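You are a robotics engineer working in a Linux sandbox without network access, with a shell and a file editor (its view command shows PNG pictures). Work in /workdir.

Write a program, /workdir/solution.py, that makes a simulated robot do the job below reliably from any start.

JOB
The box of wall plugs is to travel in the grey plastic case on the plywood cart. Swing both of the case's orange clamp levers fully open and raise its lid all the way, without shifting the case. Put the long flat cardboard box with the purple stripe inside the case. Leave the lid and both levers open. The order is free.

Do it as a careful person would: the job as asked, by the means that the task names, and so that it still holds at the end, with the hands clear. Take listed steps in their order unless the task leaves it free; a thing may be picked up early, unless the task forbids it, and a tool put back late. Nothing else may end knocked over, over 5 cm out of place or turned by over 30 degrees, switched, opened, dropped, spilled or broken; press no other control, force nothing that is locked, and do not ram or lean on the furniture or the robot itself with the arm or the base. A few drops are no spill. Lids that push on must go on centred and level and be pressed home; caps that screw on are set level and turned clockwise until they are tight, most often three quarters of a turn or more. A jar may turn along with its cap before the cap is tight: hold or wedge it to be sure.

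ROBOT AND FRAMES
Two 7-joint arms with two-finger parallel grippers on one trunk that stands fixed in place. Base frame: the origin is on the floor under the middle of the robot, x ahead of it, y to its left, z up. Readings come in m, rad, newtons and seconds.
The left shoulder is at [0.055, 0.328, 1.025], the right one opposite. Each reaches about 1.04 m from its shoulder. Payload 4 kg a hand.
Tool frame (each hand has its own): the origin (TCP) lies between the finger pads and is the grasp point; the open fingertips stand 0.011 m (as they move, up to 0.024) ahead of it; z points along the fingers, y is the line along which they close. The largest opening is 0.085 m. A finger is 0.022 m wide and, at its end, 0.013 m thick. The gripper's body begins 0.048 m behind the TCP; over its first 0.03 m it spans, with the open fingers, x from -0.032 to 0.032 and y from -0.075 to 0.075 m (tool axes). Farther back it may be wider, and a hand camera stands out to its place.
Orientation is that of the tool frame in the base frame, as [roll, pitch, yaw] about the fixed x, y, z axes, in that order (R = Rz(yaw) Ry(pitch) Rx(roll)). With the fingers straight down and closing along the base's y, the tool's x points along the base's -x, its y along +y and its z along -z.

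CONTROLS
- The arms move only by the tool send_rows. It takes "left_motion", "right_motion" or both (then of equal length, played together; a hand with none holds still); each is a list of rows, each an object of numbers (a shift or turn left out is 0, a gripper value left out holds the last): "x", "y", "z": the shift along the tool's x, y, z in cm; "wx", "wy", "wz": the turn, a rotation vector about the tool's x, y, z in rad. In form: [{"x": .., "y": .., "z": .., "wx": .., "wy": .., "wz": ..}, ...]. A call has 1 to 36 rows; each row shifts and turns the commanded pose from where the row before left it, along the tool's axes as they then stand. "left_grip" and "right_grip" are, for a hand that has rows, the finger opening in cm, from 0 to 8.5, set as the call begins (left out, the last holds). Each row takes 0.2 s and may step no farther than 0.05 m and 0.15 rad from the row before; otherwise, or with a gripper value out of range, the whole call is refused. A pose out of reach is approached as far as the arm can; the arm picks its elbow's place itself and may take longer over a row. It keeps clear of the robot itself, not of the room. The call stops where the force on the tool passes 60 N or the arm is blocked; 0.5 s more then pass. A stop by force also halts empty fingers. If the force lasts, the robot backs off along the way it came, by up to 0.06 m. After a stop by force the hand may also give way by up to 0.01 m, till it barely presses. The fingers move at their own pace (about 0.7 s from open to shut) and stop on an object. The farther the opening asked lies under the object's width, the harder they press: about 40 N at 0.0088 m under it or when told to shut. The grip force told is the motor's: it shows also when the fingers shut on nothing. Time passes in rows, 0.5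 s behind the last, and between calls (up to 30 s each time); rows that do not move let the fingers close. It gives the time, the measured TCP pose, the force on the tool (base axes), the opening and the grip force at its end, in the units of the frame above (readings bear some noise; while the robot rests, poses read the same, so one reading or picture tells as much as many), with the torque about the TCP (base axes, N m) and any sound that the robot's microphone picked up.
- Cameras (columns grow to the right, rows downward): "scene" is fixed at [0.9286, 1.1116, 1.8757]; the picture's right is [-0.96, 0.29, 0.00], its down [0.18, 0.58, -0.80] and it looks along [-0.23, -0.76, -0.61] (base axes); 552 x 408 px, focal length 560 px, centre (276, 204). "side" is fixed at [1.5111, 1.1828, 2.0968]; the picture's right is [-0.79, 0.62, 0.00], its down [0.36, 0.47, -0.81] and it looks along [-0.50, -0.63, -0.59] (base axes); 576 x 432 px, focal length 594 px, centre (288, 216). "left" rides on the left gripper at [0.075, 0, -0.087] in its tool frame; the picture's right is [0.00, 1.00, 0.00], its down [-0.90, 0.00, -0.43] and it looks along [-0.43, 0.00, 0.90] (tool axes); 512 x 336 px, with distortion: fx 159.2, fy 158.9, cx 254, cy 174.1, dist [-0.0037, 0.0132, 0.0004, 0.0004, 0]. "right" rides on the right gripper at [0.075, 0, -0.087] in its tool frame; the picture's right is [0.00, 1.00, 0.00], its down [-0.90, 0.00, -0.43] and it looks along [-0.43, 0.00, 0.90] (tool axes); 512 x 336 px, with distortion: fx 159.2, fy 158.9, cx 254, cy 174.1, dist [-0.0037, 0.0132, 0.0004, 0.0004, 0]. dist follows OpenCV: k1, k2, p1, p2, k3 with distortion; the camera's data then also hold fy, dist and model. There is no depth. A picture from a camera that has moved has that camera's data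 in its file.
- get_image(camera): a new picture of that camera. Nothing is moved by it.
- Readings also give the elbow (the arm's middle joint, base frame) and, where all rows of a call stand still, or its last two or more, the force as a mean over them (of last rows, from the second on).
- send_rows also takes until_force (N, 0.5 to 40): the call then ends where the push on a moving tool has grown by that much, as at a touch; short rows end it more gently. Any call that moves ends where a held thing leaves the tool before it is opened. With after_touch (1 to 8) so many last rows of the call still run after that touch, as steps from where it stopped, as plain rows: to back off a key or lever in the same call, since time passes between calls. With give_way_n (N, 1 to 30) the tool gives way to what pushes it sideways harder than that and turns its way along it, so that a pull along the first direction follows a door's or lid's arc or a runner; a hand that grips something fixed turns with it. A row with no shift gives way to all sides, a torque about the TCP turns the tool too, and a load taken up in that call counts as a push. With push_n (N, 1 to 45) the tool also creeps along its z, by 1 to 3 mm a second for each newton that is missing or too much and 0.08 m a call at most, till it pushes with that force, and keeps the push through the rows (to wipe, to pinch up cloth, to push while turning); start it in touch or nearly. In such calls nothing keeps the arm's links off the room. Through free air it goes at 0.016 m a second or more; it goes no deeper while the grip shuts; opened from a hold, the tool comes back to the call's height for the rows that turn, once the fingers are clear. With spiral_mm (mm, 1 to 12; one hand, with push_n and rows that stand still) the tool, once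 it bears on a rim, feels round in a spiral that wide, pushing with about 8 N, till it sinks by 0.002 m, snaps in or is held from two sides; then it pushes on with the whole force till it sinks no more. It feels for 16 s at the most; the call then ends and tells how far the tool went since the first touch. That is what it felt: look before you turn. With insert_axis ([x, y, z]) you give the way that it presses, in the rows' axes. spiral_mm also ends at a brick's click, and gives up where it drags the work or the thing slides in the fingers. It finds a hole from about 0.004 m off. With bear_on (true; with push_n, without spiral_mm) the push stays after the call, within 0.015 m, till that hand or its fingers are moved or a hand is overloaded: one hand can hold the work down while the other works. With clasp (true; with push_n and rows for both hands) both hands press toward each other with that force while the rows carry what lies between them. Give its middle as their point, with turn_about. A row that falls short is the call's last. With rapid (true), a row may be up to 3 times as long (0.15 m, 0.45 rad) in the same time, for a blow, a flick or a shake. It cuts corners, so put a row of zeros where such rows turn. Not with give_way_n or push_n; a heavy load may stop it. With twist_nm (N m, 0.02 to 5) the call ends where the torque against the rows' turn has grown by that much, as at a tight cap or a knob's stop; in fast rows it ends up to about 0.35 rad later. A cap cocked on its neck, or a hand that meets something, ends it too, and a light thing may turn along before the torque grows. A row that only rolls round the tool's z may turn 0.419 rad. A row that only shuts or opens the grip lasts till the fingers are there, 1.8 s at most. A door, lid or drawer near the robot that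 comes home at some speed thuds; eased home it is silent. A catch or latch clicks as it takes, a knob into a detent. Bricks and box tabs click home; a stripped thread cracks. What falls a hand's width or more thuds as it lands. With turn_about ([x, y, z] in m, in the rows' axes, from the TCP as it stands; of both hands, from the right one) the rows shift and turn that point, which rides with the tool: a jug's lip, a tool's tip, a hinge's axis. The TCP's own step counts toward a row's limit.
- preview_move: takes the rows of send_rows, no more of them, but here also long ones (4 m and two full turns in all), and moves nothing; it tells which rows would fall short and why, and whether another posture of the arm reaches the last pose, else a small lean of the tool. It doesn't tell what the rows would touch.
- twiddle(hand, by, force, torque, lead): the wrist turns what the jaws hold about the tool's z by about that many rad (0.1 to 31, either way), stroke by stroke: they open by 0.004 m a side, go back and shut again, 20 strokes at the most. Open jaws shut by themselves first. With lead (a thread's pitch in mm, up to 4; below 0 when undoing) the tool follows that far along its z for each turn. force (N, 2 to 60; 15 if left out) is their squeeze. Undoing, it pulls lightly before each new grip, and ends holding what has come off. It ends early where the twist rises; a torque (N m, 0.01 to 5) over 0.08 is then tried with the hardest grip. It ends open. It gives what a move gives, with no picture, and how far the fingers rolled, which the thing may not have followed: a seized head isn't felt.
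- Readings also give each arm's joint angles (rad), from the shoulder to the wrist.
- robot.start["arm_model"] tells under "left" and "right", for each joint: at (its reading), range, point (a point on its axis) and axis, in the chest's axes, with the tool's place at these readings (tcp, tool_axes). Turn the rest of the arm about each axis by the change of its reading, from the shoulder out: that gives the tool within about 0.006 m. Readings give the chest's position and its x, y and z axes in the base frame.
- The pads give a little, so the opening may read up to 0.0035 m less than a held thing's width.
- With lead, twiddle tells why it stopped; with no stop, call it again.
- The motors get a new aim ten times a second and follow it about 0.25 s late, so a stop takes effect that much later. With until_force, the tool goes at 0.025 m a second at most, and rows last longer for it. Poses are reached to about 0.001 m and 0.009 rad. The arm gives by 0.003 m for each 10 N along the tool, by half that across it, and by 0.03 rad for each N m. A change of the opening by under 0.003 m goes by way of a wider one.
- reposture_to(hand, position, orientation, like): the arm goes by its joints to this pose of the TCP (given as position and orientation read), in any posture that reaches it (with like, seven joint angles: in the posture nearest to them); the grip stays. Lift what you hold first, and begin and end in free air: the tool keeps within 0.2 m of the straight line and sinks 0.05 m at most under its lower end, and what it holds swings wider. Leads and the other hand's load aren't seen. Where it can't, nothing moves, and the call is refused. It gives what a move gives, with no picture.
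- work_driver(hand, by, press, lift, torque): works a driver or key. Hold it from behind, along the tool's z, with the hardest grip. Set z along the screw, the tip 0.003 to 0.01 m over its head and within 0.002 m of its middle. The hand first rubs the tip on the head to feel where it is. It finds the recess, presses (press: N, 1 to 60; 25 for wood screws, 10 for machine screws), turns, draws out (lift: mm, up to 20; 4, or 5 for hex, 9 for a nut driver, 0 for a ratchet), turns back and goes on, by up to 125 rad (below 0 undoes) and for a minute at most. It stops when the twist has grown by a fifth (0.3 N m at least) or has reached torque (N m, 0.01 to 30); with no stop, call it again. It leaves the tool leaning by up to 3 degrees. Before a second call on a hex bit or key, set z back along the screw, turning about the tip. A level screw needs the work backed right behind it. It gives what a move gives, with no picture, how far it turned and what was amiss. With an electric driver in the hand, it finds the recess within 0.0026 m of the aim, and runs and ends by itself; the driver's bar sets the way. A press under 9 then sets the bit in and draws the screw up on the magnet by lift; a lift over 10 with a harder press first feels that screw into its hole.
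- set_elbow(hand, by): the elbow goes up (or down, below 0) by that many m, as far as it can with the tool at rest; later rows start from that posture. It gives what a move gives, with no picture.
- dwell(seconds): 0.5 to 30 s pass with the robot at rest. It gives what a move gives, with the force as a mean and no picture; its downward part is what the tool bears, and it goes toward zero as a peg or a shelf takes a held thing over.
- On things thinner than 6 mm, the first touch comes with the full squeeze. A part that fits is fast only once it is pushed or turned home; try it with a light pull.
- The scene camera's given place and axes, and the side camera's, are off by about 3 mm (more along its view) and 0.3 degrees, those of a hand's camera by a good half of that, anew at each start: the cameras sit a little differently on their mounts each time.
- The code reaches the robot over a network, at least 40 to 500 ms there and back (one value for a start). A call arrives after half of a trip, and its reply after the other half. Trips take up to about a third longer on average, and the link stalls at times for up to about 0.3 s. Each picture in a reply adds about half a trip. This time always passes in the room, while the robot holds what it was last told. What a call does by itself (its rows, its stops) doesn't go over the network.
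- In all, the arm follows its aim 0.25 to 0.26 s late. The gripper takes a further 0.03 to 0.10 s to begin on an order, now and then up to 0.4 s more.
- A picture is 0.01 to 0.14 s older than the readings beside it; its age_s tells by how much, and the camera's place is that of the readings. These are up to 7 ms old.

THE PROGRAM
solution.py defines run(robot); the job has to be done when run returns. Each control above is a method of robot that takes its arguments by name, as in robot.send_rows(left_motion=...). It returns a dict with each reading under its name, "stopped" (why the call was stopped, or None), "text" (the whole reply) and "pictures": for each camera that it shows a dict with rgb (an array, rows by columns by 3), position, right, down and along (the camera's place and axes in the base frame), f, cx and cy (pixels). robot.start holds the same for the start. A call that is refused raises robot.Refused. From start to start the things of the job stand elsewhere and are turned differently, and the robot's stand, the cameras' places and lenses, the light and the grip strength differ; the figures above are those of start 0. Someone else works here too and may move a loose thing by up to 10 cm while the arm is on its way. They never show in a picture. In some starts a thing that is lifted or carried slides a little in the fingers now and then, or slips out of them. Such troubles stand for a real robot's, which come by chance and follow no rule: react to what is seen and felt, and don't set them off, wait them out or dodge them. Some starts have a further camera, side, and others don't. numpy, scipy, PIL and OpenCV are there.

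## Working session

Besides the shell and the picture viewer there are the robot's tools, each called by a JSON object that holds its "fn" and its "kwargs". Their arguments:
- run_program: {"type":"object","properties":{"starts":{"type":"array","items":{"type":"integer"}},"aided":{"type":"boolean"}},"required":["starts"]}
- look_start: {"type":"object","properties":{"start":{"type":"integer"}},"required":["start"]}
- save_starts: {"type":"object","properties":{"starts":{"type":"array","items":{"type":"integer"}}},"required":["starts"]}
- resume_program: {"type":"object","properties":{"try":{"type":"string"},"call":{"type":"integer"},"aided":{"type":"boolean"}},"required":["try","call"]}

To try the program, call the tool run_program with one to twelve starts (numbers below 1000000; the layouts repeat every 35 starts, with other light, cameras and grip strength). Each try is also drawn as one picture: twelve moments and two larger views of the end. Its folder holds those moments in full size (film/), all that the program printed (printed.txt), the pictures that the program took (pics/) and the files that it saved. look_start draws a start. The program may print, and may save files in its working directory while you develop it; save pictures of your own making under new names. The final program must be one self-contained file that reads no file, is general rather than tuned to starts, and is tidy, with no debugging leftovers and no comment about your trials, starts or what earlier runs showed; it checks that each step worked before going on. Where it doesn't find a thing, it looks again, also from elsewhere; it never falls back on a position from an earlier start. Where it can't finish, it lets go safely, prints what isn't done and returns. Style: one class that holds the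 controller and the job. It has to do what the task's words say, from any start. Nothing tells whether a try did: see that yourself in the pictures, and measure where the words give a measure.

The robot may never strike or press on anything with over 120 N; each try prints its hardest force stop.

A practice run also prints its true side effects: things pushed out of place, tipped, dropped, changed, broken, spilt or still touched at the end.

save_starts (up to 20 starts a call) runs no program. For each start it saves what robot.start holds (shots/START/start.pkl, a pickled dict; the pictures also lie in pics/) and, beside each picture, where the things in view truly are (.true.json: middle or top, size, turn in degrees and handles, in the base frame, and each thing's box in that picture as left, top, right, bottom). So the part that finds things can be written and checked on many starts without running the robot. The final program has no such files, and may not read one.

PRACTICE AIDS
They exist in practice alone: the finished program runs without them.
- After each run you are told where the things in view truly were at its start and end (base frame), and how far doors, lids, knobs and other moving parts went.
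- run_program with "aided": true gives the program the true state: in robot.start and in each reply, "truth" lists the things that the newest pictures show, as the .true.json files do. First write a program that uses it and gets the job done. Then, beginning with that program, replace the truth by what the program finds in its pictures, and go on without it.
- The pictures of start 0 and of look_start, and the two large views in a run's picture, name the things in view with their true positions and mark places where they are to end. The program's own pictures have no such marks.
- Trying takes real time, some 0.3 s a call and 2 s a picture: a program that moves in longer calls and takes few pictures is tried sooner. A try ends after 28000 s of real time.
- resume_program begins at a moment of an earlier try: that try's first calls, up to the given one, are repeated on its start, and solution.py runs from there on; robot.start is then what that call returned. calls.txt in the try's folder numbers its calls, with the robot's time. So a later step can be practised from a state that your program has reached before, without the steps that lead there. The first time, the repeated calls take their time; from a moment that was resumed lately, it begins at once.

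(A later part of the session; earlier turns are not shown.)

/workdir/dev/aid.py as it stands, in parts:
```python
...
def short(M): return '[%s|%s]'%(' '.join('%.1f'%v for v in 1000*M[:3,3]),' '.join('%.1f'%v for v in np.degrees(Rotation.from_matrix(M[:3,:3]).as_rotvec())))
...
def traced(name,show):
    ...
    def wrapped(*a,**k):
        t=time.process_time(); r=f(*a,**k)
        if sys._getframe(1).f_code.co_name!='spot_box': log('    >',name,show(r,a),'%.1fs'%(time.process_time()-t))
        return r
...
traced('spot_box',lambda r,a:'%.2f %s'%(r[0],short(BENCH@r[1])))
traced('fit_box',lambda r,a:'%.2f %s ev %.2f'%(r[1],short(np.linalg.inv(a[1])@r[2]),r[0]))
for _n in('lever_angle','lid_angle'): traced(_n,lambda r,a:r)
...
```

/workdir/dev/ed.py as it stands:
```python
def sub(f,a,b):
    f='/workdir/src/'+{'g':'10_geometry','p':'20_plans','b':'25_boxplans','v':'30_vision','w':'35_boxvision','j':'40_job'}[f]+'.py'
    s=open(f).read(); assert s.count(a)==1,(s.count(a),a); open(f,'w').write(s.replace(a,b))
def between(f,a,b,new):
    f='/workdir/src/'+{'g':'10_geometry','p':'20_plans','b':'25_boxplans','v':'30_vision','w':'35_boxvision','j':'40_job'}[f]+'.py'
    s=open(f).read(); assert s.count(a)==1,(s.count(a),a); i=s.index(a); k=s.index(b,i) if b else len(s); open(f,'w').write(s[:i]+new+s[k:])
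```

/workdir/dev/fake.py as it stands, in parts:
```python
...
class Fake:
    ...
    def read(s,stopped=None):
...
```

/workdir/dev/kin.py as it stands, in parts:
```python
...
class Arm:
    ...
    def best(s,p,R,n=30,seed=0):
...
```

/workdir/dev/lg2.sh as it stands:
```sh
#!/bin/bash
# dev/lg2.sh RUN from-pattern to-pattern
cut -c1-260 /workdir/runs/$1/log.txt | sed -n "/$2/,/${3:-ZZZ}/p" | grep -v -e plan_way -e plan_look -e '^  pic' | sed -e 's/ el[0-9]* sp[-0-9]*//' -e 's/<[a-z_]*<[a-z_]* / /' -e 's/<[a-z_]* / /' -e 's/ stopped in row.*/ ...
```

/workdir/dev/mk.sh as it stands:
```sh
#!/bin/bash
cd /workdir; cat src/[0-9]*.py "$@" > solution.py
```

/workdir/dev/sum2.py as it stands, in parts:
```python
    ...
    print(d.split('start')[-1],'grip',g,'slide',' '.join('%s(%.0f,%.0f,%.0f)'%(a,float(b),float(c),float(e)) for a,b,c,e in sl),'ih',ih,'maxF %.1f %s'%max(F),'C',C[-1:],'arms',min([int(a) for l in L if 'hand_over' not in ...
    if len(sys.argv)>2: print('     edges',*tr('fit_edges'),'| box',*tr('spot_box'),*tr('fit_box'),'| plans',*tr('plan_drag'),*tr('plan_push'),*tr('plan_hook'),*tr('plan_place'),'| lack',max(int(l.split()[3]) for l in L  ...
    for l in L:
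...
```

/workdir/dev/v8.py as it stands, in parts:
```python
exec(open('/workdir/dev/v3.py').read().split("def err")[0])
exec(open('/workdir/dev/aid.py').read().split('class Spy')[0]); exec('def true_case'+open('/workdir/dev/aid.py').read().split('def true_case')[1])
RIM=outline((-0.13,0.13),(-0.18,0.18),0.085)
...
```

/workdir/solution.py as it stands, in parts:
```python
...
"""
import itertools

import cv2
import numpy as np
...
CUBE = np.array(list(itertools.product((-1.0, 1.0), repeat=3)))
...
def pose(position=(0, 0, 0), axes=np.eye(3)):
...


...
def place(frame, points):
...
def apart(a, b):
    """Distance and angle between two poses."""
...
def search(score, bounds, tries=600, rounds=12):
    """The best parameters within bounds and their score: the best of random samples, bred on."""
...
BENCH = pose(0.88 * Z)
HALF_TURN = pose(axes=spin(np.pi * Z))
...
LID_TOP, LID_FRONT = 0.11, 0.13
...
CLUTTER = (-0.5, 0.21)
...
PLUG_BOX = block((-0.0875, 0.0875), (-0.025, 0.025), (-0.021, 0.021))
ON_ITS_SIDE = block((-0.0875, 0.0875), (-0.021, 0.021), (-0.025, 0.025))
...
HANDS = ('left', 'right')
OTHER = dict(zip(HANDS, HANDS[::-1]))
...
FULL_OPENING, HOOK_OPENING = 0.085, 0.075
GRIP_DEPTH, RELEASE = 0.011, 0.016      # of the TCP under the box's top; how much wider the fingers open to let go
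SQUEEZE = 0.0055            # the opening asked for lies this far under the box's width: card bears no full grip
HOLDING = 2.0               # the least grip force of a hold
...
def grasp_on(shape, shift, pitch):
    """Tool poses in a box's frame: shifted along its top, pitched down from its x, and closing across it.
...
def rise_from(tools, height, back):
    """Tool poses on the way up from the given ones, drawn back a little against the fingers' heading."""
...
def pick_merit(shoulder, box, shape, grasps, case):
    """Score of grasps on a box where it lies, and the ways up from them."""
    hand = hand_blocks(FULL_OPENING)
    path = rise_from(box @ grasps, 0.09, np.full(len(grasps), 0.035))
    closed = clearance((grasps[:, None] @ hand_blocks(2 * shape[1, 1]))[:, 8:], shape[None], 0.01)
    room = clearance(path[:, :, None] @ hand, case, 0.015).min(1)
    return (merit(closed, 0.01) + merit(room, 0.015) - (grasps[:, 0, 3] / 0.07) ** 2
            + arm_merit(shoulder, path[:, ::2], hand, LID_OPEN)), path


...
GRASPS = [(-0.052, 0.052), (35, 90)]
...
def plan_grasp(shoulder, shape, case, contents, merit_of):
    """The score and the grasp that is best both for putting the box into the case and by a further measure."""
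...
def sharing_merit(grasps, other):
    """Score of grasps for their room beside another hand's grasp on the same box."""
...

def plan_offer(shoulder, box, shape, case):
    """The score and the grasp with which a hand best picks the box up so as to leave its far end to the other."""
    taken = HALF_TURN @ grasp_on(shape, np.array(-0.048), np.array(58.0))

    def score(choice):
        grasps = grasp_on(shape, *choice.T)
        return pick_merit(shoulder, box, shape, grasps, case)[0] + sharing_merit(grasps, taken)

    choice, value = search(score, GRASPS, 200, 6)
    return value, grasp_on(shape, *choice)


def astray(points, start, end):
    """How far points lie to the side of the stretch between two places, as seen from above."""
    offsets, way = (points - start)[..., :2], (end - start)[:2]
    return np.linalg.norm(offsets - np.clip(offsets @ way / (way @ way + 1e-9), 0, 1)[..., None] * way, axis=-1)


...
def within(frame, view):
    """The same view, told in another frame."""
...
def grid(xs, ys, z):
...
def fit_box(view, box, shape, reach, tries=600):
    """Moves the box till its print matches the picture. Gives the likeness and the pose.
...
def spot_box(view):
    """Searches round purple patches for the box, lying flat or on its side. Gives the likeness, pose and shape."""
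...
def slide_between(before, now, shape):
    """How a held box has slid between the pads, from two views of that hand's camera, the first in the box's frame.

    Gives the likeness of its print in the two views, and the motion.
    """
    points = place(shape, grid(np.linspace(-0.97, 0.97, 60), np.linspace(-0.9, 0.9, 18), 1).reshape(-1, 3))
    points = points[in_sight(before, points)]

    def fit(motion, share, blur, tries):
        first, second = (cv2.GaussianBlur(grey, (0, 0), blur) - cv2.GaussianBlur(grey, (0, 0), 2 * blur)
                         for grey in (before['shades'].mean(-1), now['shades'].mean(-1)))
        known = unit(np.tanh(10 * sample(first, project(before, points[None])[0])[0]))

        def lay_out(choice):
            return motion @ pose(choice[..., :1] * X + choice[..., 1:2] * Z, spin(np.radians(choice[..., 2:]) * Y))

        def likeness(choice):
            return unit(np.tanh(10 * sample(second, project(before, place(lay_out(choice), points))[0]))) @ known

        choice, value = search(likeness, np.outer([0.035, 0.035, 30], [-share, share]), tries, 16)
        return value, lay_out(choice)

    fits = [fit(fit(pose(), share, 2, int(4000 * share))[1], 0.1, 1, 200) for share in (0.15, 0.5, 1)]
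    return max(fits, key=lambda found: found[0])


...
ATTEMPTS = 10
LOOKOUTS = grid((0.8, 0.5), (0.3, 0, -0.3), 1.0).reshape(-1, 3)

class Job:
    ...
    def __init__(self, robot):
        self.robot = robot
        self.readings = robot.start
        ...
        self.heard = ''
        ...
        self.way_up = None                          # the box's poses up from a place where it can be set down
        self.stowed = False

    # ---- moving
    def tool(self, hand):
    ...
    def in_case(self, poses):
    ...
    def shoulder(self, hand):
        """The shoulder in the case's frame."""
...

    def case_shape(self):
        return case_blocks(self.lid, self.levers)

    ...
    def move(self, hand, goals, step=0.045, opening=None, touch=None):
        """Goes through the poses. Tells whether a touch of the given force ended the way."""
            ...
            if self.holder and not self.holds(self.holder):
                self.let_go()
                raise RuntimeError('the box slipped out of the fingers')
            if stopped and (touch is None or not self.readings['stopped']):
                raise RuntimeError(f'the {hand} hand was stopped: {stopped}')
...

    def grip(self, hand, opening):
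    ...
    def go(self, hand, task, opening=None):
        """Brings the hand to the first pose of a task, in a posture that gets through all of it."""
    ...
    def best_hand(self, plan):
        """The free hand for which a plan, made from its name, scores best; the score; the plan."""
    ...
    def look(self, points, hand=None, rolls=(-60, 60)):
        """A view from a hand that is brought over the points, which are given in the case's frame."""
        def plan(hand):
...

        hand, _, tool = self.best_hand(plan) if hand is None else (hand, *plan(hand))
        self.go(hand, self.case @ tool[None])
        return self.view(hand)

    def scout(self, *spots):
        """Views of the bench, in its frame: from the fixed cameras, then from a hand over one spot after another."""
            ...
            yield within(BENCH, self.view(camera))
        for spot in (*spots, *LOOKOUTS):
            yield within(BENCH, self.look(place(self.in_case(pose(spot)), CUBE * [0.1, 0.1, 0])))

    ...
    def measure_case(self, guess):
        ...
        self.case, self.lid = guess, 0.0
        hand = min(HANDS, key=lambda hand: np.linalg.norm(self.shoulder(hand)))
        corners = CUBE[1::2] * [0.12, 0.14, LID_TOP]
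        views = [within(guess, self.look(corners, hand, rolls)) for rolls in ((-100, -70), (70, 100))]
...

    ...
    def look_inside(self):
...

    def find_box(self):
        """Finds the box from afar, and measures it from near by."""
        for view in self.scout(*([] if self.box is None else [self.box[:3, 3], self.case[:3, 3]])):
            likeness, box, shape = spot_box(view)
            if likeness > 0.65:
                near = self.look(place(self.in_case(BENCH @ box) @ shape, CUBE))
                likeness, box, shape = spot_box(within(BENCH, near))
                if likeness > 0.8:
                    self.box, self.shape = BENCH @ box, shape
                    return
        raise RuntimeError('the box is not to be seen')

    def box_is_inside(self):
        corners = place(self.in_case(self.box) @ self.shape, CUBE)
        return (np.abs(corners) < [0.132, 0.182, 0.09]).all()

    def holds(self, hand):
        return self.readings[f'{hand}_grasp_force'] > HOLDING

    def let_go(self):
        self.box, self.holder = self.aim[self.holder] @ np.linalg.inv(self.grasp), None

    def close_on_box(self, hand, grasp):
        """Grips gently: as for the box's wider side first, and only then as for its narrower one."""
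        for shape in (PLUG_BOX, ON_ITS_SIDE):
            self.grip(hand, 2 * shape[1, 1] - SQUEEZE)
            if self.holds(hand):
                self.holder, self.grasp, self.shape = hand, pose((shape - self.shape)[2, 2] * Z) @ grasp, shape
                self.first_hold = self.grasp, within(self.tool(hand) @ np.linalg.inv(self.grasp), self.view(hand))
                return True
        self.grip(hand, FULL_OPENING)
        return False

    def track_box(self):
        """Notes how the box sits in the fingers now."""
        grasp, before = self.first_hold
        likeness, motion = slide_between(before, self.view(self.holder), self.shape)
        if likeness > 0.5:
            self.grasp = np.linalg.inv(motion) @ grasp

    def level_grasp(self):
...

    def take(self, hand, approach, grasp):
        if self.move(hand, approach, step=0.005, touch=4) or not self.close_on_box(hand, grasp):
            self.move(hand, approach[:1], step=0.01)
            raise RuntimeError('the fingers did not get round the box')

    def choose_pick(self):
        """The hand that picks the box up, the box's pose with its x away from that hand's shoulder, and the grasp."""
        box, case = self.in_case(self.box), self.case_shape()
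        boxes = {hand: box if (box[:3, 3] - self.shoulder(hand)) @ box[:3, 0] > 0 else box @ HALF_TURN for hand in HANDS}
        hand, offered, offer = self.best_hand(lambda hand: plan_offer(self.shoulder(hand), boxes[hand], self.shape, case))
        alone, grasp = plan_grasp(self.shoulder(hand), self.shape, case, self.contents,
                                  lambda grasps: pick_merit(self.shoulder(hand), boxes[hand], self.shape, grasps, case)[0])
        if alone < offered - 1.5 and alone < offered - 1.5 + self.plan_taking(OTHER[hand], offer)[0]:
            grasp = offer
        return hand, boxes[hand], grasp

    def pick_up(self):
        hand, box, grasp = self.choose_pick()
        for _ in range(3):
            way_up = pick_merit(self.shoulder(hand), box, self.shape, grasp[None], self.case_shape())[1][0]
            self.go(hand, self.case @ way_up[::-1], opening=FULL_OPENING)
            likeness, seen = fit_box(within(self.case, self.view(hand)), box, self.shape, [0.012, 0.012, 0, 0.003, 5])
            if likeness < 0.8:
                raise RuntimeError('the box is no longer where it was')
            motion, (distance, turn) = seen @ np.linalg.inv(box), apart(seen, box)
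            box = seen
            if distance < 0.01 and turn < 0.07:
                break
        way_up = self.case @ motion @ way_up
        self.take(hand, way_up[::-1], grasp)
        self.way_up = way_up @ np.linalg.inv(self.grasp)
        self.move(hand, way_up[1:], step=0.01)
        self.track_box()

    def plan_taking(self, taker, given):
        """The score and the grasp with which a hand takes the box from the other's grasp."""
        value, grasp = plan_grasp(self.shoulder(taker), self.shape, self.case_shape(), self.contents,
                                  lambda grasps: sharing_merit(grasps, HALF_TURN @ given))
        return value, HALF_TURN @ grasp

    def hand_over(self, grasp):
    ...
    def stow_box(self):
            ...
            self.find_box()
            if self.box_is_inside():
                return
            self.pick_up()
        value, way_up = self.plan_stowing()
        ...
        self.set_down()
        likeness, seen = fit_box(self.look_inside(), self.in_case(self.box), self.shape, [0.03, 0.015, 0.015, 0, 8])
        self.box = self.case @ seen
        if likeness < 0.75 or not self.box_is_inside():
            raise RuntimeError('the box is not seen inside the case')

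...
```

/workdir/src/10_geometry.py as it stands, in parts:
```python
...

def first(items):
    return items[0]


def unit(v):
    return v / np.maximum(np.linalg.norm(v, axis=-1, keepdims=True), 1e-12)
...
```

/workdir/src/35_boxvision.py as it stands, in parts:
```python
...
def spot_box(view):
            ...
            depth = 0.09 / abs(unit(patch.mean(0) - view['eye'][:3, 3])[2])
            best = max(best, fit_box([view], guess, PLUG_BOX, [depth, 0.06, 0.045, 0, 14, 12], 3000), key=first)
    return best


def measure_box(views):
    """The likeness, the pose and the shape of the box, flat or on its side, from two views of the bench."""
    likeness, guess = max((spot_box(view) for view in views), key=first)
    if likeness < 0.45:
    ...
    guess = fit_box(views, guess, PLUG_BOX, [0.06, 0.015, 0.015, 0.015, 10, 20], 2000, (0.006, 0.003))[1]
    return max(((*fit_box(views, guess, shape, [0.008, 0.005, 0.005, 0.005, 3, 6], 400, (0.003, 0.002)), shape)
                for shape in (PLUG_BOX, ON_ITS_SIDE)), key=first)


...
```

```bash
cd /workdir; grep -H "grip<close_on_box" runs/0[12]*_*/log.txt | grep -E "g5[1-9]/" | cut -c1-250; for r in 028_start70 028_start86; do grep -E "go<set_down|go<hand_over" runs/$r/log.txt | head -3| cut -c1-200; done
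```

```text
runs/020_start23/log.txt:194.6 l grip<close_on_box<take 1 [-484 -432  156] F [0.2 0.3 0.7] g52/15N el8 sp74 [80.0, 79.9, 105.0] C[0.9 -0.2 0.1] [0.932, 0.404, 1.026] 175.0 0
runs/020_start28/log.txt:171.5 l grip<close_on_box<take 1 [-339  376  153] F [-0.3 -0.1  3.2] g52/18N el3 sp112 [80.0, 79.9, 105.0] C[0.1 0.5 -0.0] [0.897, 0.371, 1.026] 175.0 0
runs/020_start5/log.txt:166.3 l grip<close_on_box<take 1 [482 280 151] F [ 0.5 -0.8  3.2] g52/21N el26 sp50 [80.0, 80.0, 105.0] C[1.2 -0.7 -0.0] [0.896, 0.369, 1.026] 175.0 0
runs/023_start51/log.txt:150.1 l grip<close_on_box<take 1 [519 194 154] F [ 0.3 -0.9  0.4] g53/25N el6 sp28 [80.0, 80.0, 105.0] C[2.1 -0.5 -0.1] [0.932, 0.338, 1.026] 175.0 0
runs/028_start101/log.txt:254.0 l grip<close_on_box<take 1 [-449 -434  156] F [ 0.5 -1.   3.6] g55/24N el53 sp112 arms300 [80.0, 79.9, 105.0] C[0.9 0.1 0.1] [0.911, 0.41, 1.029] 175.0 3
runs/028_start75/log.txt:246.9 l grip<close_on_box<take 1 [463 303 149] F [ 0.9 -0.   2.9] g52/23N el3 sp70 arms300 [80.0, 80.0, 105.0] C[1.6 -0.1 -0.1] [0.87, 0.375, 1.02] -172.0 7
runs/028_start79/log.txt:208.6 l grip<close_on_box<take 1 [451 215 147] F [-0.7  0.1  0.1] g52/18N el15 sp40 arms300 [80.0, 80.0, 105.0] C[0.9 1.0 0.3] [0.88, 0.365, 1.019] -176.0 7
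runs/028_start86/log.txt:229.4 l grip<close_on_box<take 1 [468 237 151] F [0.6 0.8 2.5] g54/20N el20 sp72 arms300 [80.0, 80.0, 105.0] C[1.7 -0.1 0.0] [0.894, 0.328, 1.024] -178.0 2
DROPPED go<set_down<stow_box [0.7907, 0.02, 1.1474]
209.6 l go<set_down<stow_box 21 [ 72 -65 267] F [-0.8  0.   0. ] g44/0N el20 sp24 arms300 [79.9, 80.0, 105.0] C[1.7 -1.0 0.3] [0.807, -0.018, 0.917] -146.0 7 inhand [  14  -29 -215]
DROPPED go<set_down<stow_box [0.8497, 0.3417, 1.1737]
193.1 l go<set_down<stow_box 27 [464 263 294] F [-0.2 -0.4  0.8] g44/0N el13 sp32 arms300 [80.0, 80.0, 105.0] C[1.7 -0.1 0.0] [0.89, 0.327, 1.022] -178.0 8 inhand [  23  -11 -134]
241.8 l go<set_down<stow_box 25 [-51  -2 153] F [-0.4 -0.2 -1.2] g53/21N el5 sp35 arms300 [80.0, 80.0, 105.0] C[1.7 -0.1 0.0] [0.724, -0.234, 1.027] 139.0 2 inhand [ 4  0 11]
```

```bash
cd /workdir; cat > /tmp/e.py <<'EOF'
exec(open('/workdir/dev/ed.py').read())
sub('g','''def first(items):
    return items[0]


def unit(v):''','''def best_of(results):
    """Of results that each begin with their score, the best."""
    return max(results, key=lambda result: result[0])


def unit(v):''')
sub('w','''best = max(best, fit_box([view], guess, PLUG_BOX, [depth, 0.06, 0.045, 0, 14, 12], 3000), key=first)''',
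 '''best = best_of([best, fit_box([view], guess, PLUG_BOX, [depth, 0.06, 0.045, 0, 14, 12], 3000)])''')
sub('w','''max((spot_box(view) for view in views), key=first)''','''best_of(spot_box(view) for view in views)''')
sub('w','''    return max(((*fit_box(views, guess, shape, [0.008, 0.005, 0.005, 0.005, 3, 6], 400, (0.003, 0.002)), shape)
                for shape in (PLUG_BOX, ON_ITS_SIDE)), key=first)''','''    return best_of((*fit_box(views, guess, shape, [0.008, 0.005, 0.005, 0.005, 3, 6], 400, (0.003, 0.002)), shape)
                   for shape in (PLUG_BOX, ON_ITS_SIDE))''')
sub('w','''    fits = [fit(fit(pose(), share, 2, int(4000 * share))[1], 0.1, 1, 200) for share in (0.15, 0.5, 1)]
    return max(fits, key=lambda found: found[0])''','''    return best_of(fit(fit(pose(), share, 2, int(4000 * share))[1], 0.1, 1, 200) for share in (0.15, 0.5, 1))''')

# plans
sub('b','''    path = rise_from(box @ grasps, 0.09, np.full(len(grasps), 0.035))''',
'''    path = rise_from(box @ grasps, max(0.09, CLUTTER[1] + 0.02 - box[2, 3]), np.full(len(grasps), 0.035))''')
between('b','def plan_offer(','def astray','''def plan_offer(shape, merit_of):
    """The score and the grasp that is best by a measure among those that leave the box's far end to the other hand."""
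    taken = HALF_TURN @ grasp_on(shape, np.array(-0.048), np.array(58.0))

    def score(choice):
        grasps = grasp_on(shape, *choice.T)
        return merit_of(grasps) + sharing_merit(grasps, taken)

    choice, value = search(score, GRASPS, 200, 6)
    return value, grasp_on(shape, *choice)


''')

# job
sub('j','''LOOKOUTS = grid((0.8, 0.5), (0.3, 0, -0.3), 1.0).reshape(-1, 3)''','''LOOKOUTS = list(itertools.product((0.8, 0.5), (0.3, 0, -0.3)))
HOPELESS = -12              # the score of a plan that is not worth trying''')
sub('j','''        self.stowed = False
''','''        self.missed = np.zeros((0, 4, 4))           # tool poses at which the fingers did not get round the box
        self.fallen = self.stowed = False
''')
sub('j','''                self.let_go()
                raise RuntimeError('the box slipped out of the fingers')''','''                self.let_go()
                self.fallen = True
                raise RuntimeError('the box slipped out of the fingers')''')
sub('j','''        for spot in (*spots, *LOOKOUTS):
            yield within(BENCH, self.look(place(self.in_case(pose(spot)), CUBE * [0.1, 0.1, 0])))''','''        for x, y in (*spots, *LOOKOUTS):
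            yield within(BENCH, self.look(place(self.in_case(BENCH @ pose((x, y, 0.1))), CUBE * [0.1, 0.1, 0])))''')
sub('j','''        hand, _, tool = self.best_hand(plan) if hand is None else (hand, *plan(hand))
''','''        hand, _, tool = self.best_hand(plan) if hand is None else (hand, *plan(hand))
''')
sub('j','''    def case_shape(self):''','''    def nearest_hand(self, point):
        return min(HANDS, key=lambda hand: np.linalg.norm(self.shoulder(hand) - point))

    def case_shape(self):''')
sub('j','''        hand = min(HANDS, key=lambda hand: np.linalg.norm(self.shoulder(hand)))
        corners = CUBE[1::2] * [0.12, 0.14, LID_TOP]''','''        hand, corners = self.nearest_hand(0), CUBE[1::2] * [0.12, 0.14, LID_TOP]''')
between('j','    def find_box(self):','    def track_box(self):','''    def find_box(self):
        """Finds the box from afar, and measures it from near by, from its left and from its right."""
        for view in self.scout(*([] if self.box is None else [self.box[:2, 3], self.case[:2, 3]])):
            likeness, guess = spot_box(view)
            if likeness < 0.6:
                continue
            corners = place(self.in_case(BENCH @ guess) @ PLUG_BOX, CUBE)
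            hand = self.nearest_hand(corners.mean(0))
            aside = 0.2 * unit(np.cross(corners.mean(0) - self.shoulder(hand), Z))
            views = [self.look(np.vstack([corners, corners + shift]), hand) for shift in (aside, -aside)]
            likeness, box, shape = measure_box([within(BENCH, near) for near in views])
            if likeness > BOX_LIKENESS:
                self.box, self.shape = BENCH @ box, shape
                return
        raise RuntimeError('the box is not to be seen')

    def box_is_inside(self):
        corners = place(self.in_case(self.box) @ self.shape, CUBE)
        return (np.abs(corners) < [0.13, 0.18, 0.08]).all()

    def holds(self, hand):
        return self.readings[f'{hand}_grasp_force'] > HOLDING

    def let_go(self):
        hand, self.holder = self.holder, None
        self.box = self.aim[hand] @ np.linalg.inv(self.grasp)
        self.grip(hand, 2 * self.shape[1, 1] + RELEASE)

    def close_on_box(self, hand, grasp):
        """Grips gently: as for the box's wider side first, and only then as for its narrower one."""
        for shape in (PLUG_BOX, ON_ITS_SIDE):
            width = 2 * shape[1, 1]
            self.grip(hand, width - SQUEEZE)
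            if self.holds(hand) and self.readings[f'{hand}_finger_gap'] > width + 0.0015:
                # Too deep: the links behind the pads have met the box's edges.
                self.grip(hand, width + RELEASE)
                self.move(hand, [self.aim[hand] @ np.linalg.inv(grasp) @ pose(0.005 * Z) @ grasp])
                self.grip(hand, width - SQUEEZE)
            if self.holds(hand):
                self.holder, self.grasp, self.shape = hand, pose((shape - self.shape)[2, 2] * Z) @ grasp, shape
                self.first_hold = self.grasp, within(self.tool(hand) @ np.linalg.inv(self.grasp), self.view(hand))
                return True
        self.grip(hand, FULL_OPENING)
        return False

''')
between('j','    def take(self, hand','    def plan_taking','''    def take(self, hand, approach, grasp):
        if self.move(hand, approach, step=0.005, touch=4) or not self.close_on_box(hand, grasp):
            self.missed = np.concatenate([self.missed, approach[-1:]])
            self.move(hand, approach[:1], step=0.01)
            raise RuntimeError('the fingers did not get round the box')

    def choose_pick(self):
        """The hand that picks the box up, the box's pose with its x away from that hand's shoulder, and the grasp."""
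        box, case = self.in_case(self.box), self.case_shape()
        boxes = {hand: box if (box[:3, 3] - self.shoulder(hand)) @ box[:3, 0] > 0 else box @ HALF_TURN
                 for hand in HANDS}

        def picking(hand, grasps):
            distance, turn = apart(self.case @ boxes[hand] @ grasps[:, None], self.missed)
            tried = np.exp(-(distance / 0.03) ** 2 - (turn / 0.3) ** 2).sum(1)
            return pick_merit(self.shoulder(hand), boxes[hand], self.shape, grasps, case)[0] - 12 * tried

        hand, offered, offer = self.best_hand(lambda hand: plan_offer(self.shape, partial(picking, hand)))
        alone, grasp = plan_grasp(self.shoulder(hand), self.shape, case, self.contents, partial(picking, hand))
        if alone < offered - 1.5 and alone < offered - 1.5 + self.plan_taking(OTHER[hand], offer)[0]:
            grasp = offer
        if picking(hand, grasp[None])[0] < HOPELESS:
            raise RuntimeError('no hand gets at the box')
        return hand, boxes[hand], grasp

    def pick_up(self):
        hand, box, grasp = self.choose_pick()
        way_up = pick_merit(self.shoulder(hand), box, self.shape, grasp[None], self.case_shape())[1][0]
        self.go(hand, self.case @ way_up[::-1], opening=FULL_OPENING)
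        view = within(self.case, self.view(hand))
        likeness, seen = fit_box([view], box, self.shape, [0.003, 0.012, 0.012, 0, 5])
        distance, turn = apart(seen, box)
        if likeness < BOX_LIKENESS or distance > 0.01 or turn > 0.07:
            raise RuntimeError('the box is no longer where it was')
        way_up = self.case @ seen @ np.linalg.inv(box) @ way_up
        self.take(hand, way_up[::-1], grasp)
        self.way_up = way_up @ np.linalg.inv(self.grasp)
        self.move(hand, way_up[1:], step=0.01)
        self.track_box()

''')
sub('j','''        self.let_go()
        self.grip(hand, 2 * self.shape[1, 1] + RELEASE)
''','''        self.let_go()
''')
sub('j','''            if self.box_is_inside():
                return
''','''            fallen, self.fallen = self.fallen, False
            if self.box_is_inside() and not fallen:
                return
''')
sub('j','''        likeness, seen = fit_box(self.look_inside(), self.in_case(self.box), self.shape, [0.03, 0.015, 0.015, 0, 8])
        self.box = self.case @ seen
        if likeness < 0.75 or''','''        likeness, seen = fit_box([self.look_inside()], self.in_case(self.box), self.shape, [0, 0.03, 0.015, 0.015, 8])
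        self.box = self.case @ seen
        if likeness < BOX_LIKENESS or''')
sub('j','''HOPELESS = -12 ''','''BOX_LIKENESS = 0.72         # the least likeness with which the box counts as seen from near by
HOPELESS = -12 ''')
sub('g','''import itertools
''','''import itertools
from functools import partial
''')
EOF
python3 /tmp/e.py
python3 - <<'EOF'
s=open('/workdir/dev/aid.py').read()
s=s.replace("""traced('fit_box',lambda r,a:'%.2f %s ev %.2f'%(r[1],short(np.linalg.inv(a[1])@r[2]),r[0]))""","""traced('fit_box',lambda r,a:'%.2f %s'%(r[0],short(np.linalg.inv(a[1])@r[1])))
traced('measure_box',lambda r,a:'%.2f %s %s'%(r[0],short(BENCH@r[1]),'flat' if r[2][1,1]>0.023 else 'SIDE'))""")
s=s.replace("""if sys._getframe(1).f_code.co_name!='spot_box'""","""if sys._getframe(1).f_code.co_name not in('spot_box','measure_box','<genexpr>') or name not in('spot_box','fit_box')""")
open('/workdir/dev/aid.py','w').write(s)
s=open('/workdir/dev/sum2.py').read()
s=s.replace("*tr('spot_box'),*tr('fit_box')","*tr('spot_box'),*tr('measure_box'),*tr('fit_box')")
open('/workdir/dev/sum2.py','w').write(s)
EOF
dev/mk.sh dev/aid.py; python3 -m pyflakes solution.py 2>/dev/null | head; python3 -c "import ast;ast.parse(open('/workdir/solution.py').read())"
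```

```text
(no output)
```

```bash
cd /workdir; cat > /tmp/e.py <<'EOF'
exec(open('/workdir/dev/ed.py').read())
sub('j','''                self.let_go()
                self.fallen = True
''','''                self.fallen = True
                self.let_go()
''')
EOF
python3 /tmp/e.py; dev/mk.sh dev/aid.py
```

```text
(no output)
```

{"fn": "run_program", "kwargs": {"starts": [71,73,74,76,78,80], "aided": true}}

```text
start 71: the program ran to its end; ended at 260 s after 77 calls; force stops 0; side effects: none; picture: runs/032_start71/film.png
truly, at the start (base frame, m): wiring case first catch middle [0.508, -0.14, 0.959], turned to 0.0 degrees (shut 0.0, open 80.0); wiring case second catch middle [0.685, -0.263, 0.959], turned to 0.0 degrees (shut 0.0, open 80.0); wiring case lid middle [0.675, -0.089, 0.978], turned to -0.0 degrees (shut 0.0, open 105.0); wall plug box middle [0.86, 0.407, 1.026], turned 175.0 degrees; cover cap bag middle [0.524, 0.38, 0.974]; hinge pack middle [0.511, 0.373, 0.921], turned -139.0 degrees; fittings carton middle [0.555, 0.322, 0.929], turned -139.0 degrees; lid middle [0.659, 0.317, 1.08], turned -135.0 degrees; shelf pin bag middle [0.543, 0.224, 0.901]; hand wipe tub middle [0.659, 0.317, 0.982], turned -135.0 degrees; spirit level middle [0.576, 0.654, 0.914], turned -132.0 degrees
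truly, at the end (base frame, m): wiring case first catch middle [0.494, -0.159, 0.939], turned to 80.0 degrees (shut 0.0, open 80.0); wiring case second catch middle [0.672, -0.283, 0.939], turned to 80.0 degrees (shut 0.0, open 80.0); wiring case lid middle [0.771, 0.05, 1.106], turned to 105.0 degrees (shut 0.0, open 105.0); wall plug box middle [0.63, -0.033, 0.906], turned -152.0 degrees; wiring case top [0.675, -0.088, 0.885], turned -35.0 degrees; cover cap bag middle [0.524, 0.38, 0.974]
truly, parts that move: wiring case first catch turns from 0 (shut) to 80 (open) degrees: 0 at the start, 0 to 80 on the way, 80 at the end; wiring case second catch turns from 0 (shut) to 80 (open) degrees: 0 at the start, 0 to 80 on the way, 80 at the end; wiring case lid turns from 0 (shut) to 105 (open) degrees: -0 at the start, -0 to 105 on the way, 105 at the end; sander switch slides from 0 (shut) to 14 (open) mm: 0 at the start, 0 to 0 on the way, 0 at the end; sander battery release key turns from 0 (shut) to 12 (open) degrees: -0 at the start, -0 to -0 on the way, -0 at the end
The box is in the case; the lid and both levers are open.

start 73: the program ran to its end; ended at 276 s after 79 calls; force stops 0; side effects: none; picture: runs/032_start73/film.png
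truly, at the start (base frame, m): wiring case first catch middle [0.526, -0.13, 0.959], turned to 0.0 degrees (shut 0.0, open 80.0); wiring case second catch middle [0.679, -0.283, 0.959], turned to 0.0 degrees (shut 0.0, open 80.0); wiring case lid middle [0.699, -0.109, 0.978], turned to -0.0 degrees (shut 0.0, open 105.0); wall plug box middle [0.896, 0.372, 1.026], turned 175.0 degrees; cover cap bag middle [0.559, 0.345, 0.974]; hinge pack middle [0.546, 0.338, 0.921], turned -139.0 degrees; fittings carton middle [0.59, 0.286, 0.929], turned -139.0 degrees; lid middle [0.694, 0.281, 1.08], turned -135.0 degrees; shelf pin bag middle [0.578, 0.189, 0.901]; hand wipe tub middle [0.694, 0.281, 0.982], turned -135.0 degrees; wiring case middle [0.7, -0.109, 0.922], turned -45.0 degrees; spirit level middle [0.612, 0.619, 0.914], turned -132.0 degrees
truly, at the end (base frame, m): wiring case first catch middle [0.509, -0.146, 0.939], turned to 80.0 degrees (shut 0.0, open 80.0); wiring case second catch middle [0.662, -0.299, 0.939], turned to 80.0 degrees (shut 0.0, open 80.0); wiring case lid middle [0.819, 0.01, 1.106], turned to 105.0 degrees (shut 0.0, open 105.0); wall plug box middle [0.668, -0.049, 0.906], turned -162.0 degrees; wiring case top [0.7, -0.109, 0.885], turned -45.0 degrees
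truly, parts that move: wiring case first catch turns from 0 (shut) to 80 (open) degrees: 0 at the start, 0 to 80 on the way, 80 at the end; wiring case second catch turns from 0 (shut) to 80 (open) degrees: 0 at the start, 0 to 80 on the way, 80 at the end; wiring case lid turns from 0 (shut) to 105 (open) degrees: -0 at the start, -0 to 105 on the way, 105 at the end; sander switch slides from 0 (shut) to 14 (open) mm: 0 at the start, 0 to 0 on the way, 0 at the end; drill driver chuck turns from 0 (shut) to 360 (open) degrees: -0 at the start, -0 to -0 on the way, -0 at the end
The box is in the case; the lid and both levers are open.

start 74: the program ran to its end; ended at 262 s after 79 calls; force stops 0; side effects: none; picture: runs/032_start74/film.png
truly, at the start (base frame, m): wiring case first catch middle [0.551, -0.065, 0.959], turned to 0.0 degrees (shut 0.0, open 80.0); wiring case second catch middle [0.696, -0.226, 0.959], turned to 0.0 degrees (shut 0.0, open 80.0); wiring case lid middle [0.726, -0.054, 0.978], turned to -0.0 degrees (shut 0.0, open 105.0); wall plug box middle [0.896, 0.443, 1.026], turned 175.0 degrees; cover cap bag middle [0.559, 0.415, 0.974]; hinge pack middle [0.546, 0.408, 0.921], turned -139.0 degrees; fittings carton middle [0.59, 0.357, 0.929], turned -139.0 degrees; shelf pin bag middle [0.578, 0.259, 0.901]; lid middle [0.694, 0.352, 1.08], turned -135.0 degrees; hand wipe tub middle [0.694, 0.352, 0.982], turned -135.0 degrees; wiring case middle [0.726, -0.053, 0.922], turned -48.0 degrees
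truly, at the end (base frame, m): wiring case first catch middle [0.534, -0.081, 0.939], turned to 80.0 degrees (shut 0.0, open 80.0); wiring case second catch middle [0.679, -0.242, 0.939], turned to 80.0 degrees (shut 0.0, open 80.0); wiring case lid middle [0.851, 0.06, 1.106], turned to 105.0 degrees (shut 0.0, open 105.0); wall plug box middle [0.695, 0.006, 0.906], turned -166.0 degrees; wiring case top [0.726, -0.053, 0.885], turned -48.0 degrees; cover cap bag middle [0.559, 0.415, 0.974]
truly, parts that move: wiring case first catch turns from 0 (shut) to 80 (open) degrees: 0 at the start, 0 to 80 on the way, 80 at the end; wiring case second catch turns from 0 (shut) to 80 (open) degrees: 0 at the start, 0 to 80 on the way, 80 at the end; wiring case lid turns from 0 (shut) to 105 (open) degrees: -0 at the start, -0 to 105 on the way, 105 at the end; sander switch slides from 0 (shut) to 14 (open) mm: 0 at the start, 0 to 0 on the way, 0 at the end; sander battery release key turns from 0 (shut) to 12 (open) degrees: -0 at the start, -0 to -0 on the way, -0 at the end; drill driver chuck turns from 0 (shut) to 360 (open) degrees: -0 at the start, -0 to -0 on the way, -0 at the end
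The box is in the case; the lid and both levers are open.

start 76: the program ran to its end; ended at 284 s after 80 calls; force stops 0; side effects: none; picture: runs/032_start76/film.png
truly, at the start (base frame, m): wiring case first catch middle [0.81, 0.113, 0.959], turned to 0.0 degrees (shut 0.0, open 80.0); wiring case second catch middle [0.675, -0.056, 0.959], turned to 0.0 degrees (shut 0.0, open 80.0); wiring case lid middle [0.85, -0.057, 0.978], turned to -0.0 degrees (shut 0.0, open 105.0); wall plug box middle [0.931, 0.407, 1.026], turned 175.0 degrees; cover cap bag middle [0.595, 0.38, 0.974]; hinge pack middle [0.581, 0.373, 0.921], turned -139.0 degrees; fittings carton middle [0.626, 0.322, 0.929], turned -139.0 degrees; shelf pin bag middle [0.613, 0.224, 0.901]; lid middle [0.73, 0.317, 1.08], turned -135.0 degrees; hand wipe tub middle [0.73, 0.317, 0.982], turned -135.0 degrees
truly, at the end (base frame, m): wiring case first catch middle [0.792, 0.128, 0.939], turned to 79.9 degrees (shut 0.0, open 80.0); wiring case second catch middle [0.657, -0.041, 0.939], turned to 80.0 degrees (shut 0.0, open 80.0); wiring case lid middle [0.982, -0.162, 1.106], turned to 105.0 degrees (shut 0.0, open 105.0); wall plug box middle [0.929, 0.011, 0.906], turned 165.0 degrees; wiring case top [0.851, -0.057, 0.885], turned -129.0 degrees
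truly, parts that move: wiring case first catch turns from 0 (shut) to 80 (open) degrees: 0 at the start, 0 to 79.9 on the way, 79.9 at the end; wiring case second catch turns from 0 (shut) to 80 (open) degrees: 0 at the start, 0 to 80 on the way, 80 at the end; wiring case lid turns from 0 (shut) to 105 (open) degrees: -0 at the start, -0 to 105 on the way, 105 at the end; sander switch slides from 0 (shut) to 14 (open) mm: 0 at the start, 0 to 0 on the way, 0 at the end; cart front first drawer slides from 0 (shut) to 400 (open) mm: 0 at the start, 0 to 0 on the way, 0 at the end; drill driver chuck turns from 0 (shut) to 360 (open) degrees: -0 at the start, -0 to -0 on the way, -0 at the end; sander battery release key turns from 0 (shut) to 12 (open) degrees: -0 at the start, -0 to -0 on the way, -0 at the end
The box is in the case; the lid and both levers are open.

start 78: the program ran to its end; ended at 290 s after 91 calls; force stops 0; side effects: none; picture: runs/032_start78/film.png
truly, at the start (base frame, m): wiring case first catch middle [0.796, -0.307, 0.959], turned to 0.0 degrees (shut 0.0, open 80.0); wiring case second catch middle [0.939, -0.145, 0.959], turned to 0.0 degrees (shut 0.0, open 80.0); wiring case lid middle [0.765, -0.136, 0.978], turned to -0.0 degrees (shut 0.0, open 105.0); wall plug box middle [0.896, 0.372, 1.026], turned 175.0 degrees; cover cap bag middle [0.559, 0.345, 0.974]; hinge pack middle [0.546, 0.338, 0.921], turned -139.0 degrees; fittings carton middle [0.59, 0.286, 0.929], turned -139.0 degrees; lid middle [0.694, 0.281, 1.08], turned -135.0 degrees; shelf pin bag middle [0.578, 0.189, 0.901]; hand wipe tub middle [0.694, 0.281, 0.982], turned -135.0 degrees; spirit level middle [0.612, 0.619, 0.914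], turned -132.0 degrees; wall plug middle [0.707, 0.509, 0.885], turned -85.0 degrees
truly, at the end (base frame, m): wiring case first catch middle [0.814, -0.323, 0.939], turned to 80.0 degrees (shut 0.0, open 80.0); wiring case second catch middle [0.957, -0.161, 0.939], turned to 80.0 degrees (shut 0.0, open 80.0); wiring case lid middle [0.638, -0.024, 1.106], turned to 105.0 degrees (shut 0.0, open 105.0); wall plug box middle [0.723, -0.087, 0.906], turned 65.0 degrees; wiring case top [0.764, -0.135, 0.885], turned 49.0 degrees
truly, parts that move: wiring case first catch turns from 0 (shut) to 80 (open) degrees: 0 at the start, 0 to 80 on the way, 80 at the end; wiring case second catch turns from 0 (shut) to 80 (open) degrees: 0 at the start, 0 to 80 on the way, 80 at the end; wiring case lid turns from 0 (shut) to 105 (open) degrees: -0 at the start, -0 to 105 on the way, 105 at the end; sander switch slides from 0 (shut) to 14 (open) mm: 0 at the start, 0 to 0 on the way, 0 at the end; sander battery release key turns from 0 (shut) to 12 (open) degrees: -0 at the start, -0 to -0 on the way, -0 at the end; drill driver chuck turns from 0 (shut) to 360 (open) degrees: -0 at the start, -0 to -0 on the way, -0 at the end
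The box is in the case; the lid and both levers are open.

start 80: the program ran to its end; ended at 258 s after 79 calls; force stops 0; side effects: none; picture: runs/032_start80/film.png
truly, at the start (base frame, m): wiring case first catch middle [0.772, 0.028, 0.959], turned to 0.0 degrees (shut 0.0, open 80.0); wiring case second catch middle [0.618, -0.124, 0.959], turned to 0.0 degrees (shut 0.0, open 80.0); wiring case lid middle [0.791, -0.145, 0.978], turned to -0.0 degrees (shut 0.0, open 105.0); wall plug box middle [0.896, 0.372, 1.026], turned 175.0 degrees; cover cap bag middle [0.559, 0.345, 0.974]; hinge pack middle [0.546, 0.338, 0.921], turned -139.0 degrees; fittings carton middle [0.59, 0.286, 0.929], turned -139.0 degrees; lid middle [0.694, 0.281, 1.08], turned -135.0 degrees; shelf pin bag middle [0.578, 0.189, 0.901]; hand wipe tub middle [0.694, 0.281, 0.982], turned -135.0 degrees; spirit level middle [0.612, 0.619, 0.914], turned -132.0 degrees; wall plug middle [0.707, 0.509, 0.885], turned -85.0 degrees
truly, at the end (base frame, m): wiring case first catch middle [0.755, 0.045, 0.939], turned to 80.0 degrees (shut 0.0, open 80.0); wiring case second catch middle [0.602, -0.107, 0.939], turned to 80.0 degrees (shut 0.0, open 80.0); wiring case lid middle [0.91, -0.265, 1.106], turned to 105.0 degrees (shut 0.0, open 105.0); wall plug box middle [0.868, -0.09, 0.906], turned 151.0 degrees; wiring case top [0.792, -0.146, 0.885], turned -135.0 degrees
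truly, parts that move: wiring case first catch turns from 0 (shut) to 80 (open) degrees: 0 at the start, 0 to 80 on the way, 80 at the end; wiring case second catch turns from 0 (shut) to 80 (open) degrees: 0 at the start, 0 to 80 on the way, 80 at the end; wiring case lid turns from 0 (shut) to 105 (open) degrees: -0 at the start, -0 to 105 on the way, 105 at the end; sander switch slides from 0 (shut) to 14 (open) mm: 0 at the start, 0 to 0 on the way, 0 at the end; drill driver chuck turns from 0 (shut) to 360 (open) degrees: -0 at the start, -0 to -0 on the way, -0 at the end; cart front first drawer slides from 0 (shut) to 400 (open) mm: 0 at the start, 0 to 0 on the way, 0 at the end; sander battery release key turns from 0 (shut) to 12 (open) degrees: -0 at the start, -0 to -0 on the way, -0 at the end
The box is in the case; the lid and both levers are open.
```

```bash
cd /workdir; python3 dev/sum2.py 032 v | cut -c1-330; grep -H -e "> fit_box" -e "> measure_box" runs/032_*/log.txt | cut -c10-140; dev/lg2.sh 032_start73 "look_inside" | cut -c1-190
```

```text
71 grip ['49/16'] slide 0.98(0,-0,-0) 0.94(-0,-4,-4) ih ['-2  0  1', '-1  0  5', '-1  0  6'] maxF 6.6 drag_lever C ['1.3 -0.6 -0.1'] arms 291 291
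     edges 0.49 0.56 0.55 0.51 0.50 0.54 0.62 | box 0.76 0.96 0.97 0.96 | plans 0.1 0.2 0.2 0.1 -0.4 -0.7 -0.8 -0.5 -2.3 -2.4 -0.2 | lack 2
73 grip ['49/15'] slide 0.99(-0,0,0) 0.96(-0,0,0) ih ['0  0 -1', '0  0 -1', '0  0 -1'] maxF 4.8 drag_lever C ['0.9 -0.4 0.1'] arms 250 250
     edges 0.56 0.63 0.58 0.53 0.60 0.64 0.56 | box 0.94 0.92 0.96 0.95 | plans 0.1 0.0 0.1 0.1 -0.4 -1.2 -0.4 -0.9 -1.4 -0.6 -2.3 -2.4 -0.2 | lack 2
74 grip ['49/14'] slide 1.00(0,-0,0) 0.98(-0,-5,3) ih ['-1  0 -8', '0  0 -4', '-1  0 -3'] maxF 4.4 drag_lever C ['1.0 -0.3 0.2'] arms 300 300
     edges 0.58 0.61 0.56 0.59 0.57 0.62 0.61 | box 0.75 0.96 0.96 0.96 | plans 0.2 -0.0 0.0 -0.0 -0.4 -1.1 -0.3 -1.1 -1.3 -1.0 -2.5 -2.5 -0.3 | lack 2
76 grip ['49/17'] slide 0.99(-0,0,0) 0.95(-0,-5,4) ih ['-1  0 -6', '0  0 -1', '0  0 -1'] maxF 3.1 raise_lid C ['-0.1 -1.3 -0.0'] arms 300 300
     edges 0.56 0.53 0.58 0.00 0.68 0.67 0.63 0.66 | box 0.89 0.93 0.95 0.96 | plans -1.0 0.0 -1.6 -0.6 -2.4 -0.9 -2.5 -2.2 -2.5 -1.1 -2.5 -1.2 -49.4 -2.4 -1.5 | lack -2
78 grip ['48/20', '46/8'] slide 0.94(-0,0,0) 0.96(0,-0,0) 0.91(0,0,-0) ih ['-2  0  2', '-1  0  1', '-1  0  1', '-2  0  1'] maxF 3.8 drag_lever C ['1.9 0.1 0.0'] arms 38 38
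     edges 0.54 0.57 0.00 0.61 0.00 0.58 0.58 0.59 0.70 | box 0.95 0.96 0.96 0.95 | plans -3.1 0.2 -19.7 0.3 -45.8 -0.3 -58.5 -0.8 -61.1 -2.7 -20.9 -0.1 | lack -2
80 grip ['48/21'] slide 0.98(-0,0,0) 0.95(-0,-0,0) ih ['0  0 -3', '0 -1 -2', '0  0 -2'] maxF 3.5 drag_lever C ['1.6 -0.1 0.2'] arms 268 268
     edges 0.57 0.56 0.48 0.00 0.68 0.50 0.69 0.61 | box 0.92 0.97 0.96 0.92 | plans -1.0 0.2 -1.5 0.1 -2.3 -0.5 -2.5 -1.1 -2.5 -0.4 -45.7 -2.4 -1.1 | lack 0
start71/log.txt:    > measure_box 0.96 [859.3 410.8 1022.8|-0.5 -0.0 175.3] flat 8.9s
start71/log.txt:    > fit_box 0.97 [3.1 0.3 -2.3|-0.0 -0.0 0.0] 0.6s
start71/log.txt:    > fit_box 0.96 [-2.4 -5.4 4.5|0.0 -0.0 0.6] 0.6s
start73/log.txt:    > measure_box 0.92 [896.4 373.3 1026.4|-0.4 -0.0 175.3] flat 9.8s
start73/log.txt:    > fit_box 0.96 [0.2 -0.8 -0.2|0.0 -0.0 -0.3] 0.6s
start73/log.txt:    > fit_box 0.95 [-3.4 -0.1 1.6|-0.0 0.0 0.3] 0.6s
start74/log.txt:    > measure_box 0.96 [897.9 443.6 1029.7|-0.1 0.0 174.8] flat 8.5s
start74/log.txt:    > fit_box 0.96 [-1.0 -0.1 -0.9|0.0 -0.0 -0.1] 0.6s
start74/log.txt:    > fit_box 0.96 [-4.6 1.2 0.8|0.0 -0.0 0.0] 0.6s
start76/log.txt:    > measure_box 0.93 [931.4 409.8 1027.3|0.6 -0.0 175.1] flat 8.3s
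start76/log.txt:    > fit_box 0.95 [0.2 -1.2 -0.6|-0.0 -0.0 0.1] 0.7s
start76/log.txt:    > fit_box 0.96 [-4.1 1.7 0.9|-0.0 -0.0 0.3] 0.6s
start78/log.txt:    > measure_box 0.96 [898.8 374.9 1025.2|-0.7 0.0 175.3] flat 8.2s
start78/log.txt:    > fit_box 0.96 [-0.4 -0.8 0.4|0.0 0.0 -0.2] 0.6s
start78/log.txt:    > fit_box 0.95 [-6.0 3.0 -7.2|0.0 -0.0 0.3] 0.6s
start80/log.txt:    > measure_box 0.97 [894.6 373.1 1029.6|-0.4 0.0 175.1] flat 9.1s
start80/log.txt:    > fit_box 0.96 [0.5 -0.6 -2.4|0.0 -0.0 0.0] 0.6s
start80/log.txt:    > fit_box 0.92 [-4.5 0.6 5.2|0.0 -0.0 0.1] 0.8s
173.9 r go 21 [134 -45 307] F [-0.1  0.1  0.2] g75/0N arms300 dev3  C[0.9 -0.4 0.1] 
    > fit_edges 0.64 [-4.3 -1.4 -7.9|0.0 0.0 0.4] 0.3s
    > case_contents 12 0.3s
    > spot_box 0.94 [881.2 390.3 1014.0|0.3 -0.0 175.9] 1.9s
184.2 r rest 25 [574 156 450] F [0.3 0.  0.3] g75/0N arms300 dev4  C[0.9 -0.4 0.1] 
185.2 r rest 1 [574 152 451] F [ 0.1 -0.2  0.5] g75/0N arms300 dev1  C[0.9 -0.4 0.1] 
192.3 l go 26 [-332 -239  272] F [-0.2  0.6 -0.4] g85/0N arms300 dev1  C[0.9 -0.4 0.1] 
199.0 l go 20 [-447 -384  268] F [0.8 1.1 0.2] g85/0N arms300 dev1  C[0.9 -0.4 0.1] 
    > measure_box 0.92 [896.4 373.3 1026.4|-0.4 -0.0 175.3] flat 9.8s
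    > plan_offer -1.0 (-30,38) 0.4s
    > plan_offer -131.4 (-52,34) 0.4s
    > plan_grasp -1.0 (-12,54) 3.0s
219.0 l go 20 [-448 -241  250] F [ 0.3 -0.1 -0.3] g85/0N arms300 dev1  C[0.9 -0.4 0.1] 
    > fit_box 0.96 [0.2 -0.8 -0.2|0.0 -0.0 -0.3] 0.6s
225.2 l take 22 [-471 -214  160] F [0.4 0.7 0.3] g85/0N arms300 dev1  C[0.9 -0.4 0.1] 
226.9 l grip 1 [-471 -213  161] F [ 0.6 -0.1  0. ] g49/15N arms300 dev1  C[0.9 -0.4 0.1] 
230.3 l pick_up 11 [-449 -240  251] F [-0.9 -0.5 -1.2] g49/15N arms300 dev1  C[0.9 -0.4 0.1] [0.862, 0.376, 1.116] 175.0 0 inhand [ 0  0 -1]
    > slide_between 0.99 [-0.0 0.0 0.1|0.0 0.1 0.0] 1.4s
    > plan_place -0.2 1.0s
244.4 l go 31 [ 11 -80 149] F [ 0.1 -0.5 -1.1] g49/15N arms275 dev1  C[0.9 -0.4 0.1] [0.649, -0.056, 1.014] -162.0 0 inhand [ 0  0 -1]
    > slide_between 0.96 [-0.1 0.0 0.0|0.0 0.2 0.0] 1.4s
250.9 l set_down 19 [ -2 -75  80] F [-0.2 -0.1 -1.7] g49/16N arms300 dev2  C[0.9 -0.4 0.1] [0.661, -0.051, 0.945] -162.0 0 inhand [ 0  0 -1]
254.6 l set_down 18 [ -8 -71  41] F [-0.3  0.8  0.5] g49/15N arms300 dev21  C[0.9 -0.4 0.1] [0.668, -0.049, 0.906] -162.0 0 inhand [ 0  0 -1] STOP
255.8 l grip 1 [ -7 -72  41] F [-0.4  0.1  0. ] g60/0N arms300 dev2  C[0.9 -0.4 0.1] [0.668, -0.049, 0.906] -162.0 0
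258.9 l set_down 11 [ 11 -81 150] F [-0.6 -0.1 -0.5] g60/0N arms300 dev1  C[0.9 -0.4 0.1] [0.668, -0.049, 0.906] -162.0 0
265.5 l go 22 [ -29 -172  314] F [-0.4 -0.1 -0.4] g60/0N arms290 dev3  C[0.9 -0.4 0.1] [0.668, -0.049, 0.906] -162.0 0
    > fit_edges 0.56 [-3.2 4.1 -7.9|0.0 0.0 0.2] 0.3s
    > fit_box 0.95 [-3.4 -0.1 1.6|-0.0 0.0 0.3] 0.6s
274.9 l rest 32 [-307 -728  452] F [ 0.3 -0.3 -0.4] g60/0N arms300 dev4  C[0.9 -0.4 0.1] [0.668, -0.049, 0.906] -162.0 0
275.9 l rest 1 [-304 -730  452] F [ 0.2 -0.2  0.2] g60/0N arms300 dev1  C[0.9 -0.4 0.1] [0.668, -0.049, 0.906] -162.0 0
PRINT The box is in the case; the lid and both levers are open.
```

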